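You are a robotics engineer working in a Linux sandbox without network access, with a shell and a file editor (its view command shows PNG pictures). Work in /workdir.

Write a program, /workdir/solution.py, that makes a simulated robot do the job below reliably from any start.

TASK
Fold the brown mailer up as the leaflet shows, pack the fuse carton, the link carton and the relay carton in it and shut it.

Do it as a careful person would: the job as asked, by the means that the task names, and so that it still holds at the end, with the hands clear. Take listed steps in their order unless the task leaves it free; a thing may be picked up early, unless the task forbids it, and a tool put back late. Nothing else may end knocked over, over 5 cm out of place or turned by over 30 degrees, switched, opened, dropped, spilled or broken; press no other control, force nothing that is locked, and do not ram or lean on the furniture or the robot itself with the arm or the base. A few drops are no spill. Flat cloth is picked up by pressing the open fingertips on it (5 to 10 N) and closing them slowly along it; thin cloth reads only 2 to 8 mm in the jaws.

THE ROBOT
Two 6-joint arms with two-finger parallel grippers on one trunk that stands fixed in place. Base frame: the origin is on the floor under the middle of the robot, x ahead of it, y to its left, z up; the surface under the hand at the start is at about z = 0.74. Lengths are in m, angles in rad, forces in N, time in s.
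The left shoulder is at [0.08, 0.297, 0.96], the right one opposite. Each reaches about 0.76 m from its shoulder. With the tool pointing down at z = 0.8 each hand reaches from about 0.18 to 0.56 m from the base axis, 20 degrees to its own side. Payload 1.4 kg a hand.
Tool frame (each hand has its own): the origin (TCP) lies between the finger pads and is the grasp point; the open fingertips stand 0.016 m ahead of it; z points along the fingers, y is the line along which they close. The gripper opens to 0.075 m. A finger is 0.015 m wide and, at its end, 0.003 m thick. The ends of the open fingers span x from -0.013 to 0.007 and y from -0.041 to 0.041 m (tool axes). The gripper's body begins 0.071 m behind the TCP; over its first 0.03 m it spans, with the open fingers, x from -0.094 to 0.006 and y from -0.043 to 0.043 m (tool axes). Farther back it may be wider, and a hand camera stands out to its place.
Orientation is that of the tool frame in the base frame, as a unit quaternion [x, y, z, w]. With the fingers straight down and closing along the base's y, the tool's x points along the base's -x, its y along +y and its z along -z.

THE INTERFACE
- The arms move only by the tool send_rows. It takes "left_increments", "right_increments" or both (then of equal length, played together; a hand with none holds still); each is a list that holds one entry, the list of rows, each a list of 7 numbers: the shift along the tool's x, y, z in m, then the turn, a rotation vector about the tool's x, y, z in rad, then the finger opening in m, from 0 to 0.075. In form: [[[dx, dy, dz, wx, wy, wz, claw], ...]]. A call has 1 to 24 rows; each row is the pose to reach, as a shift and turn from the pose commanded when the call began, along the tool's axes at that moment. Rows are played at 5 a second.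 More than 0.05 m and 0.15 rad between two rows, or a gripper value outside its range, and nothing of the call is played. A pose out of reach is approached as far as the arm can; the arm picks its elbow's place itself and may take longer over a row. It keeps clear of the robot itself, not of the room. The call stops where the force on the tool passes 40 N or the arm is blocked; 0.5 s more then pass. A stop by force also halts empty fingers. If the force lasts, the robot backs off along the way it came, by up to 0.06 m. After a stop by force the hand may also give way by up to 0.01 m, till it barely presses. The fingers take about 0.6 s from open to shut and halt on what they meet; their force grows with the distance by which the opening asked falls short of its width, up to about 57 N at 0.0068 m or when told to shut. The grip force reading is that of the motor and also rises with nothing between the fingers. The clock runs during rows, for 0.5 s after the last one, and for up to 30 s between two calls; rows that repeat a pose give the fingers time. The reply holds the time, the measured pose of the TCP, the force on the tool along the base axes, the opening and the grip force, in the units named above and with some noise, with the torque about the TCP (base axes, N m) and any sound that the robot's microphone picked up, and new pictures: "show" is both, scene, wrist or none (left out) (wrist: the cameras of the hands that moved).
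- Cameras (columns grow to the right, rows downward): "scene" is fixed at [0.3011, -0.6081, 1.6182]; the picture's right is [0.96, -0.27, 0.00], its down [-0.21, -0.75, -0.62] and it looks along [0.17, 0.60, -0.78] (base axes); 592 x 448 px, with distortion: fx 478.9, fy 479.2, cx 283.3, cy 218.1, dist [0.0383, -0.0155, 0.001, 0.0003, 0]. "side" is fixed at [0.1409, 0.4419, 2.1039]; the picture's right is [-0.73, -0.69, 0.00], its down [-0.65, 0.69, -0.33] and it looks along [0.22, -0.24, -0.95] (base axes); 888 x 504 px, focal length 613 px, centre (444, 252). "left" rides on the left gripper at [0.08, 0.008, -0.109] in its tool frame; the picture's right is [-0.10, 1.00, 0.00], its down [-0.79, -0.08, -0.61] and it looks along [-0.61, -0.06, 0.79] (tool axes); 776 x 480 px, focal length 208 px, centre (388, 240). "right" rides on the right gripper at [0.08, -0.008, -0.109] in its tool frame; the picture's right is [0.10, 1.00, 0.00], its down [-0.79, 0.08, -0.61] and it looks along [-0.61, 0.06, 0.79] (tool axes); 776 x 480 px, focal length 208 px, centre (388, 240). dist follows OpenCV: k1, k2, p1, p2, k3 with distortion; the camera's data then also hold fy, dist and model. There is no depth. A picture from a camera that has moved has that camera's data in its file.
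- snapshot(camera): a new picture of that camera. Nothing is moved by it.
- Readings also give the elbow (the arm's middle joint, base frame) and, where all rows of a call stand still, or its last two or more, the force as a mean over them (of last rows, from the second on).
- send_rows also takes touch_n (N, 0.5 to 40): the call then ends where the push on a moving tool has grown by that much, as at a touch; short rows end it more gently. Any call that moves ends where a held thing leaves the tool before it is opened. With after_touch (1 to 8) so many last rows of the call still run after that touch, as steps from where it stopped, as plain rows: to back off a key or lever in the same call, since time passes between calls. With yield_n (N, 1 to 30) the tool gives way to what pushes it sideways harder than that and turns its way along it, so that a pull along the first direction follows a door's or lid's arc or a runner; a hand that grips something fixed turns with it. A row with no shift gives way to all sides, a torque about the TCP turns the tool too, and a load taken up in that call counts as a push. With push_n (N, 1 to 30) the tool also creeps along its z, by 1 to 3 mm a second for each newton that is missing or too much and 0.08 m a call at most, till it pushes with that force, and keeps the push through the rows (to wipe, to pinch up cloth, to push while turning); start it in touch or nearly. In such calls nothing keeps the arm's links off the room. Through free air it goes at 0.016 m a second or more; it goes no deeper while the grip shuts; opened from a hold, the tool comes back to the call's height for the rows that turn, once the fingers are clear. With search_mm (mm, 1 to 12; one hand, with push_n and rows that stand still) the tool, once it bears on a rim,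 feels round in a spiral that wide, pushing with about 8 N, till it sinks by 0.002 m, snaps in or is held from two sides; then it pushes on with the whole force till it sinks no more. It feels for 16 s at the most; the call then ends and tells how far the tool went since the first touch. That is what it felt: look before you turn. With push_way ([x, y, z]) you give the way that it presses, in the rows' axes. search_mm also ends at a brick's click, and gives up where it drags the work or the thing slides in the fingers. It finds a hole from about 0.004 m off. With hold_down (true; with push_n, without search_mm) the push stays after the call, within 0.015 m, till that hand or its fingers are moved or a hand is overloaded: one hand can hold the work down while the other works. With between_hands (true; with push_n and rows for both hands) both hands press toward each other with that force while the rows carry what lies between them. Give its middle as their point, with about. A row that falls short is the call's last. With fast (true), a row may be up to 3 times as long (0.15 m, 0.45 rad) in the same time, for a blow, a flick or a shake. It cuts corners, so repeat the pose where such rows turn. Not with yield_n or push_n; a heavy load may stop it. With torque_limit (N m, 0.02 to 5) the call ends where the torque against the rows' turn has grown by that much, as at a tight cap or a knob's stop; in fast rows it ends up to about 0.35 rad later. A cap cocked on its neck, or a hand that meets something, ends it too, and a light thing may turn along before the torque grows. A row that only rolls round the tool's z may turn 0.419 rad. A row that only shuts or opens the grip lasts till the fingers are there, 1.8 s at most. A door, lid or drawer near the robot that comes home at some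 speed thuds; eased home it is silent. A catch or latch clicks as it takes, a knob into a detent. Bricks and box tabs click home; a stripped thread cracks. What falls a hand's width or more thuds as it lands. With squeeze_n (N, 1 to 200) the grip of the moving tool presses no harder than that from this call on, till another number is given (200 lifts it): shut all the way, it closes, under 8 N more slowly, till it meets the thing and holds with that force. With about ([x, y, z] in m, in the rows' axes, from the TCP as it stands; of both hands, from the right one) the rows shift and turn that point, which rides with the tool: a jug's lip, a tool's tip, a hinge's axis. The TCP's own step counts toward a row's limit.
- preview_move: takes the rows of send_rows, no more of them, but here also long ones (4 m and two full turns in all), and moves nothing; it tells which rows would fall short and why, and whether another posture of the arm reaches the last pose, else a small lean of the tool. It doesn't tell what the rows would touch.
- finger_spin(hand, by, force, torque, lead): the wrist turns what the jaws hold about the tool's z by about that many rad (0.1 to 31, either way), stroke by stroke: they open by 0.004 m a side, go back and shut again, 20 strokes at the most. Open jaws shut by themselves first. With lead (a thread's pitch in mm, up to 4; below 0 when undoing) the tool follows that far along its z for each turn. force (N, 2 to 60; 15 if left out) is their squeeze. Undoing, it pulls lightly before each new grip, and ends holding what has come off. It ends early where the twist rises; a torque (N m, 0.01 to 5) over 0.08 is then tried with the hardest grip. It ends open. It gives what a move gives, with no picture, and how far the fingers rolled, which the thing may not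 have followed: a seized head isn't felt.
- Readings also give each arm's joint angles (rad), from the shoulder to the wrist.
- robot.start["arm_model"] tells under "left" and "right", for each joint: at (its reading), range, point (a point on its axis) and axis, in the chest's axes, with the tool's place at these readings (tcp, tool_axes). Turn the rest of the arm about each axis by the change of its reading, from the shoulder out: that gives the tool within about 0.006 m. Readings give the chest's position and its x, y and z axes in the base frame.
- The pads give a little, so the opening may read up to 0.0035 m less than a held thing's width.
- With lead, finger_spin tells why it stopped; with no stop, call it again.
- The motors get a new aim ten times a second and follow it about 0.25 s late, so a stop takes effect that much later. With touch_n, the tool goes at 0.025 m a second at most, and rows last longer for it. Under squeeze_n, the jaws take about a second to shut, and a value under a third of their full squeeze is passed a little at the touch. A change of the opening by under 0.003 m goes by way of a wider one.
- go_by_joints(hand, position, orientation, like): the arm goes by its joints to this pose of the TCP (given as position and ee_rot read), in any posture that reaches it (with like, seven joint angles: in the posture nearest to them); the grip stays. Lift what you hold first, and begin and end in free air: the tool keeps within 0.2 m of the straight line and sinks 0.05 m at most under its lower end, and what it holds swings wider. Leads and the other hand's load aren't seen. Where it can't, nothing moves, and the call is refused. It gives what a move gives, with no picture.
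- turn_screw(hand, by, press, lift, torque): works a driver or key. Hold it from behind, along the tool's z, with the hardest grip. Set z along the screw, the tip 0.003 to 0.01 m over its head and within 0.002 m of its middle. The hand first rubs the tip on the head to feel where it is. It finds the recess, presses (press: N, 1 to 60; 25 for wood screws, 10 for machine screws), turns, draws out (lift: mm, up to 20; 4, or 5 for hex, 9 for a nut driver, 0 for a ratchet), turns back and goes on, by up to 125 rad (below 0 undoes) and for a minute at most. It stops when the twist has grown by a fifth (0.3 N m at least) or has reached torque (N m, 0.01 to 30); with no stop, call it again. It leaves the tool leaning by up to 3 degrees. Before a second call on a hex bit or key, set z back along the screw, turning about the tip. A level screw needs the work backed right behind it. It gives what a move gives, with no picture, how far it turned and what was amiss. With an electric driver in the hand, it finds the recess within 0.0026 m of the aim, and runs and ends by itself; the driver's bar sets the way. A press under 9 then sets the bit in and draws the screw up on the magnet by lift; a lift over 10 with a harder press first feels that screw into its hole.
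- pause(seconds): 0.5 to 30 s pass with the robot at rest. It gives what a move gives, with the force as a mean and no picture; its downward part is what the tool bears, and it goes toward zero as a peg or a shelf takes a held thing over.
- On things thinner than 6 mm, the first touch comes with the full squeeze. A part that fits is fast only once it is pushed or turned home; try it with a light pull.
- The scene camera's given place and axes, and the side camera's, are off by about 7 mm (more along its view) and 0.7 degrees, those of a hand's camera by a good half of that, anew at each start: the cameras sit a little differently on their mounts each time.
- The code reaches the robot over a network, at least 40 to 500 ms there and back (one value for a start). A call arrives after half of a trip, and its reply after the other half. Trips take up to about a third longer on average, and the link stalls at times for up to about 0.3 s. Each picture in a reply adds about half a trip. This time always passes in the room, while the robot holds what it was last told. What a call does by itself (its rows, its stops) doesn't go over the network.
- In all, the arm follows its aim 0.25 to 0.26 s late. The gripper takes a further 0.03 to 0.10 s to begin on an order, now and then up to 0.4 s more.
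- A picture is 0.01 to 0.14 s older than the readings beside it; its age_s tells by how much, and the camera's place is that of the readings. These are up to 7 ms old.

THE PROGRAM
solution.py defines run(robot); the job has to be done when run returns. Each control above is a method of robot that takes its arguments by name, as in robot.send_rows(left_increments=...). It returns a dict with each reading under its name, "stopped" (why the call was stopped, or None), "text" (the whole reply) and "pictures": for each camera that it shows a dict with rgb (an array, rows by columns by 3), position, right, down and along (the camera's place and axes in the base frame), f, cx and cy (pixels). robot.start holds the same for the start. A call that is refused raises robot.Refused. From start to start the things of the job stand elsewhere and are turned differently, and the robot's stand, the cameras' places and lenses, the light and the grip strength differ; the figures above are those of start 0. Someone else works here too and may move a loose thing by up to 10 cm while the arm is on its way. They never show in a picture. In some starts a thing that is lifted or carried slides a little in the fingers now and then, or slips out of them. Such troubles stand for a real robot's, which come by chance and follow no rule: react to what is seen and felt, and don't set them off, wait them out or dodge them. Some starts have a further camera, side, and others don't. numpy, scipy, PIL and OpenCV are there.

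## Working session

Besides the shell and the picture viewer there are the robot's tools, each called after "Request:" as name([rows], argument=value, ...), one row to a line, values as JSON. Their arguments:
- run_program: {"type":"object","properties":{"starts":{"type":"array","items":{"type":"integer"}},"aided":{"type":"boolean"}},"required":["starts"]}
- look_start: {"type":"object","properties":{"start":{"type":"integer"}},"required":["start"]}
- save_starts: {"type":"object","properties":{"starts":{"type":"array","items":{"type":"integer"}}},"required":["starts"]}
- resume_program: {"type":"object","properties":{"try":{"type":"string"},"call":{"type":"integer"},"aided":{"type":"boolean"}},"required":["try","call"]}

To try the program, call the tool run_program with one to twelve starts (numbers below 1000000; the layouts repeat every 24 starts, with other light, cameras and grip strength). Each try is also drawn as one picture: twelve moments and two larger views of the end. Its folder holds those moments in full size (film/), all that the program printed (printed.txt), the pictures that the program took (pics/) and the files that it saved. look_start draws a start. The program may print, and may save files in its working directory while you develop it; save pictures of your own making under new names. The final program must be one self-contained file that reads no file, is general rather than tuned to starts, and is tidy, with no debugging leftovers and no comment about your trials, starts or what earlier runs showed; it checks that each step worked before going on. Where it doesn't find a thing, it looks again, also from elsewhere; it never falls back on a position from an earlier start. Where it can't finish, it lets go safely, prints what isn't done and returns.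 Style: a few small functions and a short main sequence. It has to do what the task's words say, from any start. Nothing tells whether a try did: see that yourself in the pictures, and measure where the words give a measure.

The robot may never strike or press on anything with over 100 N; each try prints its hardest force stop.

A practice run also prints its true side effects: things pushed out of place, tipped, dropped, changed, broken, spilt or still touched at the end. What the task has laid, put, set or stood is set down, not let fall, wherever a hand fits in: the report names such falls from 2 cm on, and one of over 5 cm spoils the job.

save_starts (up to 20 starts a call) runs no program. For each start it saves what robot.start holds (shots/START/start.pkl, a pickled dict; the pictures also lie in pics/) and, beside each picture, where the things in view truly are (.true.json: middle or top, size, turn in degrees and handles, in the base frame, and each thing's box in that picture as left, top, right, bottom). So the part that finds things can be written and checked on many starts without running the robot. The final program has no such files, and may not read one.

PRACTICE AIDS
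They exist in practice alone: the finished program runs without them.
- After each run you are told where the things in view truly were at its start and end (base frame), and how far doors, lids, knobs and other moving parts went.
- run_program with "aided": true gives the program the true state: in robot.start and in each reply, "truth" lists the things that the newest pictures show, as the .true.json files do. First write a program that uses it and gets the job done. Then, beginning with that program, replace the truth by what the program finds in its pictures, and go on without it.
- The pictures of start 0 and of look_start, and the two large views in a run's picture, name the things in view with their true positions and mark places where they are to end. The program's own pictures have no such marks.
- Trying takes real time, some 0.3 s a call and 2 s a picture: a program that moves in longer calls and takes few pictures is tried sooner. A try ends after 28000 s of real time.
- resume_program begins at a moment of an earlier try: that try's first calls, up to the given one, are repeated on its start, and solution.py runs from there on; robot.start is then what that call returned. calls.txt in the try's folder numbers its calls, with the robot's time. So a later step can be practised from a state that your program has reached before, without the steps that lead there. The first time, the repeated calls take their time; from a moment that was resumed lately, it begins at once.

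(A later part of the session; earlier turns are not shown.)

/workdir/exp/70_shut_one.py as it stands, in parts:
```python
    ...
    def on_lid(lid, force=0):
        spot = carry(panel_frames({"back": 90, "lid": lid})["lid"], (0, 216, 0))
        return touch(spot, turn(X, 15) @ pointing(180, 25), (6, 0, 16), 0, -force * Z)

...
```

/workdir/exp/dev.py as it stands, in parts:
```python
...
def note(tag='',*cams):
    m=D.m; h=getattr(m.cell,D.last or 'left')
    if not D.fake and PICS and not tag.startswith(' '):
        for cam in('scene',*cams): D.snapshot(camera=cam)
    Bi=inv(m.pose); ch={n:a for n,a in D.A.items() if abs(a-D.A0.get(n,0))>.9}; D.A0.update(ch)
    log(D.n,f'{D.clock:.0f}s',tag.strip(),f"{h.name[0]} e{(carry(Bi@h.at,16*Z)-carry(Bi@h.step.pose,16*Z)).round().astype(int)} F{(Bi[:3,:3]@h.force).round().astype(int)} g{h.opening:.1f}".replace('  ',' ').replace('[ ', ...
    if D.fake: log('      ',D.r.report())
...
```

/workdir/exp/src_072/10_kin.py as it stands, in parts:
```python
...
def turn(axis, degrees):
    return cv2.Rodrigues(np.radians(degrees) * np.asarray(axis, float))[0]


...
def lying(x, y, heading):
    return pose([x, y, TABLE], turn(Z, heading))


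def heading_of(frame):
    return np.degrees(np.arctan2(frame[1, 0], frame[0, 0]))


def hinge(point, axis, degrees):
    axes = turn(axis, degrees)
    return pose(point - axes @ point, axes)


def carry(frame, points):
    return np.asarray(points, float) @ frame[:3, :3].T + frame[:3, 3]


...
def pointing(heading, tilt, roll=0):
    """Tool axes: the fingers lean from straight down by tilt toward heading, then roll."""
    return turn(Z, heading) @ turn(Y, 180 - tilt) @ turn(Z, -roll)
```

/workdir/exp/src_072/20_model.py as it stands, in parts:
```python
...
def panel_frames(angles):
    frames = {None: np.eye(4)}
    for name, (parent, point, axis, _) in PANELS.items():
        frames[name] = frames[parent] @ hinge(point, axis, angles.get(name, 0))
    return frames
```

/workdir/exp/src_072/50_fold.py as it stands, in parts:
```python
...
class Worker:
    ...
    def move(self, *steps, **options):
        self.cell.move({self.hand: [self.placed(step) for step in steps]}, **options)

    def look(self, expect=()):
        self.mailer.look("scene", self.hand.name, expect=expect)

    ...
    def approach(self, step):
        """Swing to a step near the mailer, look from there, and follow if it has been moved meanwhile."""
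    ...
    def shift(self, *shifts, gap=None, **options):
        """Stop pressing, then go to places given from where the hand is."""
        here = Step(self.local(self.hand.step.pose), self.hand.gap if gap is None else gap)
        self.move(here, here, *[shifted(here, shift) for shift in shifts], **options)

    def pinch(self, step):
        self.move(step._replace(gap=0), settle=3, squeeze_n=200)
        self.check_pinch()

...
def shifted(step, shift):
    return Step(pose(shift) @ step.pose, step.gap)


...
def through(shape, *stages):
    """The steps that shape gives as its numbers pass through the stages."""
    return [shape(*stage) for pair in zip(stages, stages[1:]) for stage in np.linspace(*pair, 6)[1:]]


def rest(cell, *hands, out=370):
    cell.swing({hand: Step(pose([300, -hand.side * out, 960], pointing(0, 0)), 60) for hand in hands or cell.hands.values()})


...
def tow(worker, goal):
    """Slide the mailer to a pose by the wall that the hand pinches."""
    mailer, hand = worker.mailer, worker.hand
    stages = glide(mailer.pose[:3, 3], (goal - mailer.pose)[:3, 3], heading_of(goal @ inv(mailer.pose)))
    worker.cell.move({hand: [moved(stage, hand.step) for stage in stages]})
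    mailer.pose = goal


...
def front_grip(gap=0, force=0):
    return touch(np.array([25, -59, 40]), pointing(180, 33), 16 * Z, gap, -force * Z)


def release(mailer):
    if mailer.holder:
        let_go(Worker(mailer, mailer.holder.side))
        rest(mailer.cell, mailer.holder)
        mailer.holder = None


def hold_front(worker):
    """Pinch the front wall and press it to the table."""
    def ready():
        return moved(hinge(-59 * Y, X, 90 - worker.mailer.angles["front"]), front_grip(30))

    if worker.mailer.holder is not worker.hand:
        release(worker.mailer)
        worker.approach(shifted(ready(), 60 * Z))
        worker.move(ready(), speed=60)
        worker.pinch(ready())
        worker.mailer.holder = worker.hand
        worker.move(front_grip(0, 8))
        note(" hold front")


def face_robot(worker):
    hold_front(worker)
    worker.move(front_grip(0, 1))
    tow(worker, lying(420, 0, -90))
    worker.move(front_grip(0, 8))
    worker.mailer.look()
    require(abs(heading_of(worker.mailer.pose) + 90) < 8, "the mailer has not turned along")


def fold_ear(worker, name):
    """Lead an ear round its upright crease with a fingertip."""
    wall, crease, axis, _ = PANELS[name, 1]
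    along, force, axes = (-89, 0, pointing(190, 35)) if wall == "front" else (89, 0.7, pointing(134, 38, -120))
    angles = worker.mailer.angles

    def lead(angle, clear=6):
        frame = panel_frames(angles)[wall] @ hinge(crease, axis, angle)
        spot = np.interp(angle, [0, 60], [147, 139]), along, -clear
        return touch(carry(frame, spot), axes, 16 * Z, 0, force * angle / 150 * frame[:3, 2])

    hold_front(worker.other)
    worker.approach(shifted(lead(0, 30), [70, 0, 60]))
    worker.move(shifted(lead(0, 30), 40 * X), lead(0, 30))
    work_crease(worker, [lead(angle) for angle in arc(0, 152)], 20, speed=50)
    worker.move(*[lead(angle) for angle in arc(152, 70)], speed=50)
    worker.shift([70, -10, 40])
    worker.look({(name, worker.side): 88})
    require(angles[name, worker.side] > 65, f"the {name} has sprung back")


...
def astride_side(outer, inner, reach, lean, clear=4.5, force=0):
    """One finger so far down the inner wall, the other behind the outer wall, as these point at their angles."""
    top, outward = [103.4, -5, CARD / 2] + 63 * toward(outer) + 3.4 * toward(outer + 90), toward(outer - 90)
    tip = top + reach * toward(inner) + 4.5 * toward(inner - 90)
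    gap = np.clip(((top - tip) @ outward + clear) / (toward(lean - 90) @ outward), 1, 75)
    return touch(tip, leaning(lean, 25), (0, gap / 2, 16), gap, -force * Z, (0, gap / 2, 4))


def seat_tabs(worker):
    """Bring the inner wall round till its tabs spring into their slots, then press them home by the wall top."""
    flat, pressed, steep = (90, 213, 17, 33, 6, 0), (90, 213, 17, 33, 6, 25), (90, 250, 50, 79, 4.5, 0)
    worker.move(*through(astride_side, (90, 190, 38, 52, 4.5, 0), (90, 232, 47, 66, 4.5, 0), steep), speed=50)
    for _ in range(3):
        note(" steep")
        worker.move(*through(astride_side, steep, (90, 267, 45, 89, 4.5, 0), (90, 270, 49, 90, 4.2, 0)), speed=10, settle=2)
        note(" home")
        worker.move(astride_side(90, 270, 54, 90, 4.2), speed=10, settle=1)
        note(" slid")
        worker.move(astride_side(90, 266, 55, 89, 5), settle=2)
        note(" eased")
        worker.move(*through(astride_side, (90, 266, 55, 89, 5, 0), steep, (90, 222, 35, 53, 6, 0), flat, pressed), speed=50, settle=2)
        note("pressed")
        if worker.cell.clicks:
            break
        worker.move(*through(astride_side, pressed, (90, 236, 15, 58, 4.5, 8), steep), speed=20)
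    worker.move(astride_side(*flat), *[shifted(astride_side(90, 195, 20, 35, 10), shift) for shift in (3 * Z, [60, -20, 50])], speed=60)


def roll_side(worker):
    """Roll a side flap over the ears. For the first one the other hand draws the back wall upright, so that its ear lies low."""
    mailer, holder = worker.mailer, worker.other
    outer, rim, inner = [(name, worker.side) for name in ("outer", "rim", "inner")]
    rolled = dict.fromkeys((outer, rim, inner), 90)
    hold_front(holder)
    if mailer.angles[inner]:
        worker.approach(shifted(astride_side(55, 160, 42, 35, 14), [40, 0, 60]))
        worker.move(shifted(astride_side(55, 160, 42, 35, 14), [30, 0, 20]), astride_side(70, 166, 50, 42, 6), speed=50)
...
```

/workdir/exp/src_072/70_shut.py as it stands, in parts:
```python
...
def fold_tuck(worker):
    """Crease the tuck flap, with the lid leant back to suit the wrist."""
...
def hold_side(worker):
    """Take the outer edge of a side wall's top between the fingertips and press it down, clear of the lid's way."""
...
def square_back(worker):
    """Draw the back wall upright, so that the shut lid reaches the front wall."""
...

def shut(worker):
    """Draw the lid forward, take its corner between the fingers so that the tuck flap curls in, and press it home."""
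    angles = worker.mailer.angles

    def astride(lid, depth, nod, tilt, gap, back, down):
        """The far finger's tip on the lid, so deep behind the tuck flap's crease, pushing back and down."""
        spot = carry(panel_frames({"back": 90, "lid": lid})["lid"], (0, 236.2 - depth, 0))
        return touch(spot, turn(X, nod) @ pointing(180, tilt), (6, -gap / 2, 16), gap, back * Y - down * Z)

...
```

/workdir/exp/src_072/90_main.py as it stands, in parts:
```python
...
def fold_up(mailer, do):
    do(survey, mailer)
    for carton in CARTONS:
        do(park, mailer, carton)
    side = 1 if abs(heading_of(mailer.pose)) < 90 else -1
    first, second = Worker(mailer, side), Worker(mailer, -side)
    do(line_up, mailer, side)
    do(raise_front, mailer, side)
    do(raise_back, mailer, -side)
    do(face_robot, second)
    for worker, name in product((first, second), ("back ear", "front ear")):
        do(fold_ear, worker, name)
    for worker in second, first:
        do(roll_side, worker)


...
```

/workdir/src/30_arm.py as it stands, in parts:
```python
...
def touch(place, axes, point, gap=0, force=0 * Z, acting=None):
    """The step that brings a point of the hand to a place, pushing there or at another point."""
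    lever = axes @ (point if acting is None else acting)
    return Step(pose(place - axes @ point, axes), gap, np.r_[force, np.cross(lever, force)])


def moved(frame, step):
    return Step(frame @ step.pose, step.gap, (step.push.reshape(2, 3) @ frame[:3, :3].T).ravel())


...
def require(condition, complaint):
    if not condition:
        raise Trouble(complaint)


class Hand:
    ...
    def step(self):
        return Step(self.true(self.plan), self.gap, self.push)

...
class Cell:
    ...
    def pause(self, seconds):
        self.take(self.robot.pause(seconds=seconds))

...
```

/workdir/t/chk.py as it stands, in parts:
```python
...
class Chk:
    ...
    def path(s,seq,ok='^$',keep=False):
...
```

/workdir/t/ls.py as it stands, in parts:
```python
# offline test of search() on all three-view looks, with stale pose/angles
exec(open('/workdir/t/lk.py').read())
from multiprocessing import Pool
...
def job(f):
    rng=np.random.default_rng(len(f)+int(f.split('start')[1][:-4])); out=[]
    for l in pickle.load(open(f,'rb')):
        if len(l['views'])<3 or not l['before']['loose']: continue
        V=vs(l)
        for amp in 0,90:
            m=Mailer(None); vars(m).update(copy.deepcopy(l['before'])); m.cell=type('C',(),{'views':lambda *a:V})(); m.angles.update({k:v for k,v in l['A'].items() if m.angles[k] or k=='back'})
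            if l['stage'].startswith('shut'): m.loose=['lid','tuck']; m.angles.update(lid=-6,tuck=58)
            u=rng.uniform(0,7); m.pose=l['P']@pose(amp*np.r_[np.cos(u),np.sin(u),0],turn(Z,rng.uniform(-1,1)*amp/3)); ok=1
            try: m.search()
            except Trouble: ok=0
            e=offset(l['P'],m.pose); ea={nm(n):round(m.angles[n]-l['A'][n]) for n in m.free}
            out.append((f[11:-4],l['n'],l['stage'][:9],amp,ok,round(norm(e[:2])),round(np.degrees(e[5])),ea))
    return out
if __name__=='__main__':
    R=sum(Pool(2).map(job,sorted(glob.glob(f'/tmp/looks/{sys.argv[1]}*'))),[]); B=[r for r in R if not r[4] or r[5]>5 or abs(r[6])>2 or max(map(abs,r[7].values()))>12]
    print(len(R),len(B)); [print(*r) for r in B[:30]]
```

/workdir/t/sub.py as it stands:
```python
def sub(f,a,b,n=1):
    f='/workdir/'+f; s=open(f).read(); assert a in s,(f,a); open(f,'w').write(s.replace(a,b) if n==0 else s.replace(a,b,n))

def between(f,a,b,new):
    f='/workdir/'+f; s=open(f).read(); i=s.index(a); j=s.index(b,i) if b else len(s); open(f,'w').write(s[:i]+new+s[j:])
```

```bash
cd /workdir && cat > /tmp/e.py <<'EOF'
import sys; sys.path.insert(0,'/workdir/t')
from sub import *
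f='src/50_fold.py'
between(f,'def hold_front(','def fold_ear','''def hold_front(worker):
    """Pinch the front wall, press it to the table, and bring the mailer before the robot if it lies elsewhere."""
    def ready():
        return moved(hinge(-59 * Y, X, 90 - mailer.angles["front"]), front_grip(30))

    def in_place():
        return norm((mailer.pose - station)[:, 3]) < 25 and abs(heading_of(mailer.pose @ inv(station))) < 8

    mailer, station = worker.mailer, lying(420, 0, -90)
    if mailer.holder is not worker.hand:
        release(mailer)
        worker.approach(shifted(ready(), 60 * Z))
        worker.move(ready(), speed=60)
        worker.pinch(ready())
        mailer.holder = worker.hand
        worker.move(front_grip(0, 8))
        note(" hold front")
    if not in_place():
        worker.move(front_grip(0, 1))
        tow(worker, station)
        worker.move(front_grip(0, 8))
        mailer.look()
        require(in_place(), "the mailer has not come along")


''')
between(f,'def seat_tabs(','def roll_side','''def close_walls(worker):
    """Squeeze the inner wall against the outer one and stroke it down. Tells whether its tabs have slid that far over the floor."""
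    wide, eased, shut = (90, 246, 58, 88, 4.5), (90, 266, 55, 89, 5), False
    worker.move(astride_side(*wide), speed=30)
    note(" steep")
    for _ in range(3):
        worker.move(*through(astride_side, eased if shut else wide, (90, 266, 48, 90, 4.7), (90, 270, 49, 90, 4.2)), speed=10, settle=2)
        note(" home")
        if shut := worker.hand.opening < 15:
            worker.move(astride_side(90, 270, 55, 90, 4.2), speed=10, settle=1)
            note(" slid")
        worker.move(astride_side(*eased if shut else wide), settle=2)
        note(" eased")
        if worker.cell.clicks:
            break
    return shut


def seat_tabs(worker):
    """Bring the inner wall round till its tabs spring into their slots, then press them home by the wall top."""
    flat, pressed, steep = (90, 213, 17, 33, 6, 0), (90, 213, 17, 33, 6, 25), (90, 246, 50, 79, 4.5, 0)
    worker.move(*through(astride_side, (90, 190, 38, 52, 4.5, 0), (90, 232, 47, 66, 4.5, 0), steep), speed=50)
    for _ in range(3):
        last = pressed if close_walls(worker) else flat
        worker.move(astride_side(*steep), *through(astride_side, steep, (90, 222, 35, 53, 6, 0), flat, last), speed=50, settle=2)
        note("pressed")
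        if worker.cell.clicks:
            break
        worker.move(*through(astride_side, last, (90, 236, 15, 58, 4.5, 8), steep), speed=20)
    worker.move(astride_side(*flat), *[shifted(astride_side(90, 195, 20, 35, 10), shift) for shift in (3 * Z, [60, -20, 50])], speed=60)


''')
sub('src/90_main.py','do(face_robot, second)','do(hold_front, second)')
f='src/70_shut.py'
between(f,'def shut(',None,'''def on_lid(lid, depth, nod, tilt, gap, back, down):
    """The far finger's tip on the lid, so deep behind the tuck flap's crease, pushing back and down."""
    spot = carry(panel_frames({"back": 90, "lid": lid})["lid"], (0, 236.2 - depth, 0))
    return touch(spot, turn(X, nod) @ pointing(180, tilt), (6, -gap / 2, 16), gap, back * Y - down * Z)


def lead_lid(worker, *stages):
    for pair in zip(stages, stages[1:]):
        worker.move(*through(on_lid, *pair), speed=40)
        note(f" lead {pair[1][:3]}")


def tuck_in(worker, tucked):
    """Draw the lid forward, and take its corner between the fingers so that the tuck flap curls in behind the front wall."""
    angles = worker.mailer.angles
    start = angles["lid"] + 1.5 * (angles["back"] - 90) - 16, 12, 8, 46, 1, 0, 0
    worker.approach(shifted(on_lid(*start), [145, 0, 25]))
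    worker.move(shifted(on_lid(*start), 25 * Z), on_lid(*start), speed=60)
    lead_lid(worker, start, (47, 12, -5, 48, 1, 0, 0), (48, 14, -5, 48, 52, 0, 0), (50, 26, 19, 46, 50, 1, 1.5),
             (53, 36, 28, 39, 42, 2, 2.5), (71, 37, 44, 29, 42, 2.5, 2), tucked)
    require(worker.hand.lag < 10, "the tuck flap has caught on something")


def shut(worker):
    mailer, tucked = worker.mailer, (82, 36, 20, 27, 38, 1, 2)
    release(mailer)
    hold_side(worker.other)
    if mailer.angles["lid"] < 70:
        fold_tuck(worker)
        tuck_in(worker, tucked)
    else:
        worker.approach(shifted(on_lid(*tucked), 70 * Z))
        worker.move(on_lid(*tucked), speed=40)
    lead_lid(worker, tucked, (87, 34, 0, 25, 38, 0, 2), (90, 34, -3, 25, 38, -1, 8))
    note("pressed", worker.hand.name)
    worker.cell.pause(20)
    require((worker.hand.at - worker.hand.step.pose)[2, 3] < 7, "the lid does not go down")
    worker.shift(25 * Z, speed=60)
    square_back(worker)
    for each in worker, worker.other:
        each.shift(30 * Z, [70, -20, 90], speed=60)
    rest(worker.cell)
    mailer.look(expect={"back": 90, "lid": 90, "tuck": 90})
    note("shut")
    require(mailer.angles["lid"] > 72, "the lid has come up again")
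''')
EOF
python3 /tmp/e.py; sed -i "s/m.loose=\['lid','tuck'\]; //; s/or max(map(abs,r\[7\].values()))>12/or abs(r[7].get('lid',0))>8/; s/if len(l\['views'\])<3 or/if len(l['views'])<3 or sys.argv[2:] and not l['stage'].startswith(sys.argv[2]) or/" t/ls.py; python3 -W ignore t/ls.py 0 shut | cut -c1-100; python3 t/sh.py 072 | cut -c1-200; grep -h " pressed l.*g3[678]" runs/0{65,66,69,72}_start*/log.txt | sed 's/.*e\[\([^]]*\)\].*/\1/' | awk '{printf "%s ",$3}'; grep -h "lead (82" runs/0{65,66,69,72}_start*/log.txt | sed 's/.*e\[\([^]]*\)\].*/\1/' | awk '{printf "%.0f ",sqrt($1*$1+$2*$2+$3*$3)}';  echo; grep -h " holds " runs/072_start*/log.txt | sed 's/.*e\[\([^]]*\)\].*/\1/' | awk '{printf "%.0f ",sqrt($1*$1+$2*$2+$3*$3)}'
```

```text
110 69
065_start12 658 shut -1 0 1 1 0 {'lid': 35, 'front': 0, 'back': -1, 'tuck': -31}
065_start12 658 shut -1 90 1 1 -1 {'lid': 34, 'front': 0, 'back': -1, 'tuck': -30}
065_start13 555 shut -1 0 1 1 0 {'lid': 35, 'front': 0, 'back': 4, 'tuck': -26}
065_start13 555 shut -1 90 1 1 0 {'lid': 36, 'front': 0, 'back': 4, 'tuck': -26}
065_start14 630 shut -1 0 1 1 0 {'lid': 32, 'front': 0, 'back': -1, 'tuck': -29}
065_start14 630 shut -1 90 1 1 0 {'lid': 32, 'front': 0, 'back': -1, 'tuck': -29}
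065_start15 685 shut -1 0 1 1 0 {'lid': 32, 'front': 3, 'back': 0, 'tuck': -25}
065_start15 685 shut -1 90 1 1 0 {'lid': 32, 'front': 3, 'back': 0, 'tuck': -25}
065_start16 561 shut -1 0 1 2 1 {'lid': 35, 'front': -2, 'back': -3, 'tuck': -26}
065_start16 561 shut -1 90 1 2 1 {'lid': 35, 'front': -2, 'back': -3, 'tuck': -27}
065_start18 589 shut -1 0 1 1 0 {'lid': 28, 'front': 2, 'back': -1, 'tuck': -19}
065_start18 589 shut -1 90 1 1 0 {'lid': 28, 'front': 2, 'back': -1, 'tuck': -19}
065_start19 556 shut -1 0 1 0 0 {'lid': 32, 'front': 0, 'back': 1, 'tuck': -22}
065_start19 556 shut -1 90 1 0 0 {'lid': 32, 'front': 0, 'back': 1, 'tuck': -22}
065_start20 760 shut -1 0 1 3 1 {'lid': 30, 'front': -1, 'back': 4, 'tuck': -27}
065_start20 760 shut -1 90 1 3 1 {'lid': 33, 'front': -1, 'back': 4, 'tuck': -27}
065_start21 574 shut -1 0 1 1 0 {'lid': 33, 'front': 2, 'back': 6, 'tuck': -28}
065_start21 574 shut -1 90 1 1 0 {'lid': 33, 'front': 2, 'back': 6, 'tuck': -28}
066_start25 604 shut -1 0 1 2 1 {'lid': 36, 'front': -1, 'back': 0, 'tuck': -28}
066_start25 604 shut -1 90 1 2 1 {'lid': 35, 'front': -1, 'back': 0, 'tuck': -27}
066_start26 554 shut -1 0 1 2 0 {'lid': 31, 'front': 0, 'back': 0, 'tuck': -30}
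066_start26 554 shut -1 90 1 2 0 {'lid': 32, 'front': 0, 'back': 0, 'tuck': -30}
066_start27 590 shut -1 0 1 3 0 {'lid': 32, 'front': 0, 'back': -1, 'tuck': -29}
066_start27 590 shut -1 90 1 3 0 {'lid': 32, 'front': 0, 'back': -1, 'tuck': -29}
066_start28 633 shut -1 0 1 1 0 {'lid': 32, 'front': 0, 'back': -1, 'tuck': -28}
066_start28 633 shut -1 90 1 1 0 {'lid': 32, 'front': 0, 'back': -1, 'tuck': -28}
066_start29 661 shut -1 0 1 1 0 {'lid': 30, 'front': 2, 'back': -1, 'tuck': -28}
066_start29 661 shut -1 90 1 1 0 {'lid': 30, 'front': 2, 'back': -1, 'tuck': -28}
066_start31 621 shut -1 0 1 1 1 {'lid': 34, 'front': 1, 'back': -1, 'tuck': -29}
066_start31 621 shut -1 90 1 1 1 {'lid': 34, 'front': 1, 'back': -1, 'tuck': -29}
72 49 w99/97 t0 P20 | 36/ 53 +0 | 35/ 52 +0 | 34/ 52 +0 | 39/ 57 +0 | 45/ 66 +0
72 50 w98/98 t1 P26 | 37/ 59 +0 | 44/ 87 +0 | 51/106 +0 | 68/114 +0
72 51 w99/98 t1 P18 | 38/ 60 +0 | 44/ 87 +0 | 50/112 +0 | 66/116 +0 | 74/ 99 -2 | 87/ 88 -2 | 92/ 88 +0
72 52 w99/90 t0 P20 | 38/ 57 +0 | 45/ 84 +0 | 53/105 +0 | 66/112 +0 | 73/101 +0
72 53 w100/95 t0 P23 | 37/ 59 +0 | 44/ 86 +0 | 51/109 +0 | 68/113 +0 | 71/106 +0 | 92/ 88 +0 | 92/ 88 +2
72 55 w97/98 t-1 P18 | 44/ 59 +0 | 52/ 84 +0 | 59/103 +0
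72 56 w98/97 t2 P22 | 44/ 58 +0 | 51/ 85 +0 | 54/114 +0 | 71/116 +0 | 79/103 +0 | 92/ 88 +0 | 92/ 88 +1
72 57 w99/96 t-0 P22 | 45/ 58 +0 | 52/ 85 +0 | 59/101 +0
72 58 w99/89 t0 P21 | 37/ 59 +0 | 44/ 86 +0 | 51/108 +0 | 67/113 +0 | 74/102 +0 | 92/ 88 +0 | 92/ 88 +0
72 59 w98/97 t1 P20 | 37/ 58 +0 | 44/ 84 +0 | 52/100 +0 | 67/111 +0 | 72/102 +0 | 85/ 88 +0 | 92/ 88 +2
-3 -5 -4 -6 -4 -4 -5 -4 -5 -5 -5 -4 -3 -5 -4 -4 -3 -4 -4 -5 -4 0 0 0 0 -4 -5 -5 -2 -4 -4 -4 -4 -4 1 1 1 14 1 1 2 3 2 4 5 1 4 3 2 2 2 3 3 3 2 2 3 1 1 1 2 3 6 1 3 39 37 2 2 2 2 2 2 
9 6 4 7 7 6 8 6 7 8 7 
```

```bash
cd /workdir && ls . src exp t && cat b.sh f.sh && wc -l src/*
```

```text
.:
__pycache__
b.sh
exp
f.sh
log.txt
pics
runs
shots
solution.py
src
start0
t
v

exp:
50_fold_049.py
70_shut_one.py
70_shut_two.py
cal.py
dev.py
e.py
e2.py
e3.py
e4.py
e_back.py
e_walls.py
f0.py
f1.py
f2.py
f3.py
fine.py
p.py
q.py
solution_072.py
src_060
src_062
src_065
src_066
src_069
src_072

src:
10_kin.py
20_model.py
25_view.py
30_arm.py
40_see.py
50_fold.py
60_pack.py
70_shut.py
90_main.py

t:
CAL.pkl
bench.py
bench2.py
cal.pkl
cal.py
cal2.py
cal3.py
cal4.py
chk.py
clk.py
con.sh
dr.py
end.py
fake.py
fing.py
fv.py
geo.py
ghost.py
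k.py
lib.py
lk.py
lo.py
ls.py
mg.py
mk.py
mk2.py
odd.py
off.py
off2.py
ov.py
ov2.py
rc.py
rch.py
rec.py
replay.py
s1.py
s2.py
s3.py
sh.py
show.py
slim.py
sp.py
sub.py
tb.py
u.py
#!/bin/bash
cd /workdir; cat src/*.py "$@" > solution.py; python3 -m py_compile solution.py; date
#!/bin/bash
# f.sh "exp files" fake-args...
cd /workdir; ./b.sh exp/dev.py $1 >/dev/null; shift; python3 t/fake.py "$@" | grep -v '^[a-z_]*: '; cut -c1-170 /tmp/fake/log.txt | grep -v "^ *$" | tail -${N:-45}
  104 src/10_kin.py
   47 src/20_model.py
  129 src/25_view.py
  182 src/30_arm.py
  127 src/40_see.py
  462 src/50_fold.py
  102 src/60_pack.py
  122 src/70_shut.py
   69 src/90_main.py
 1344 total
```

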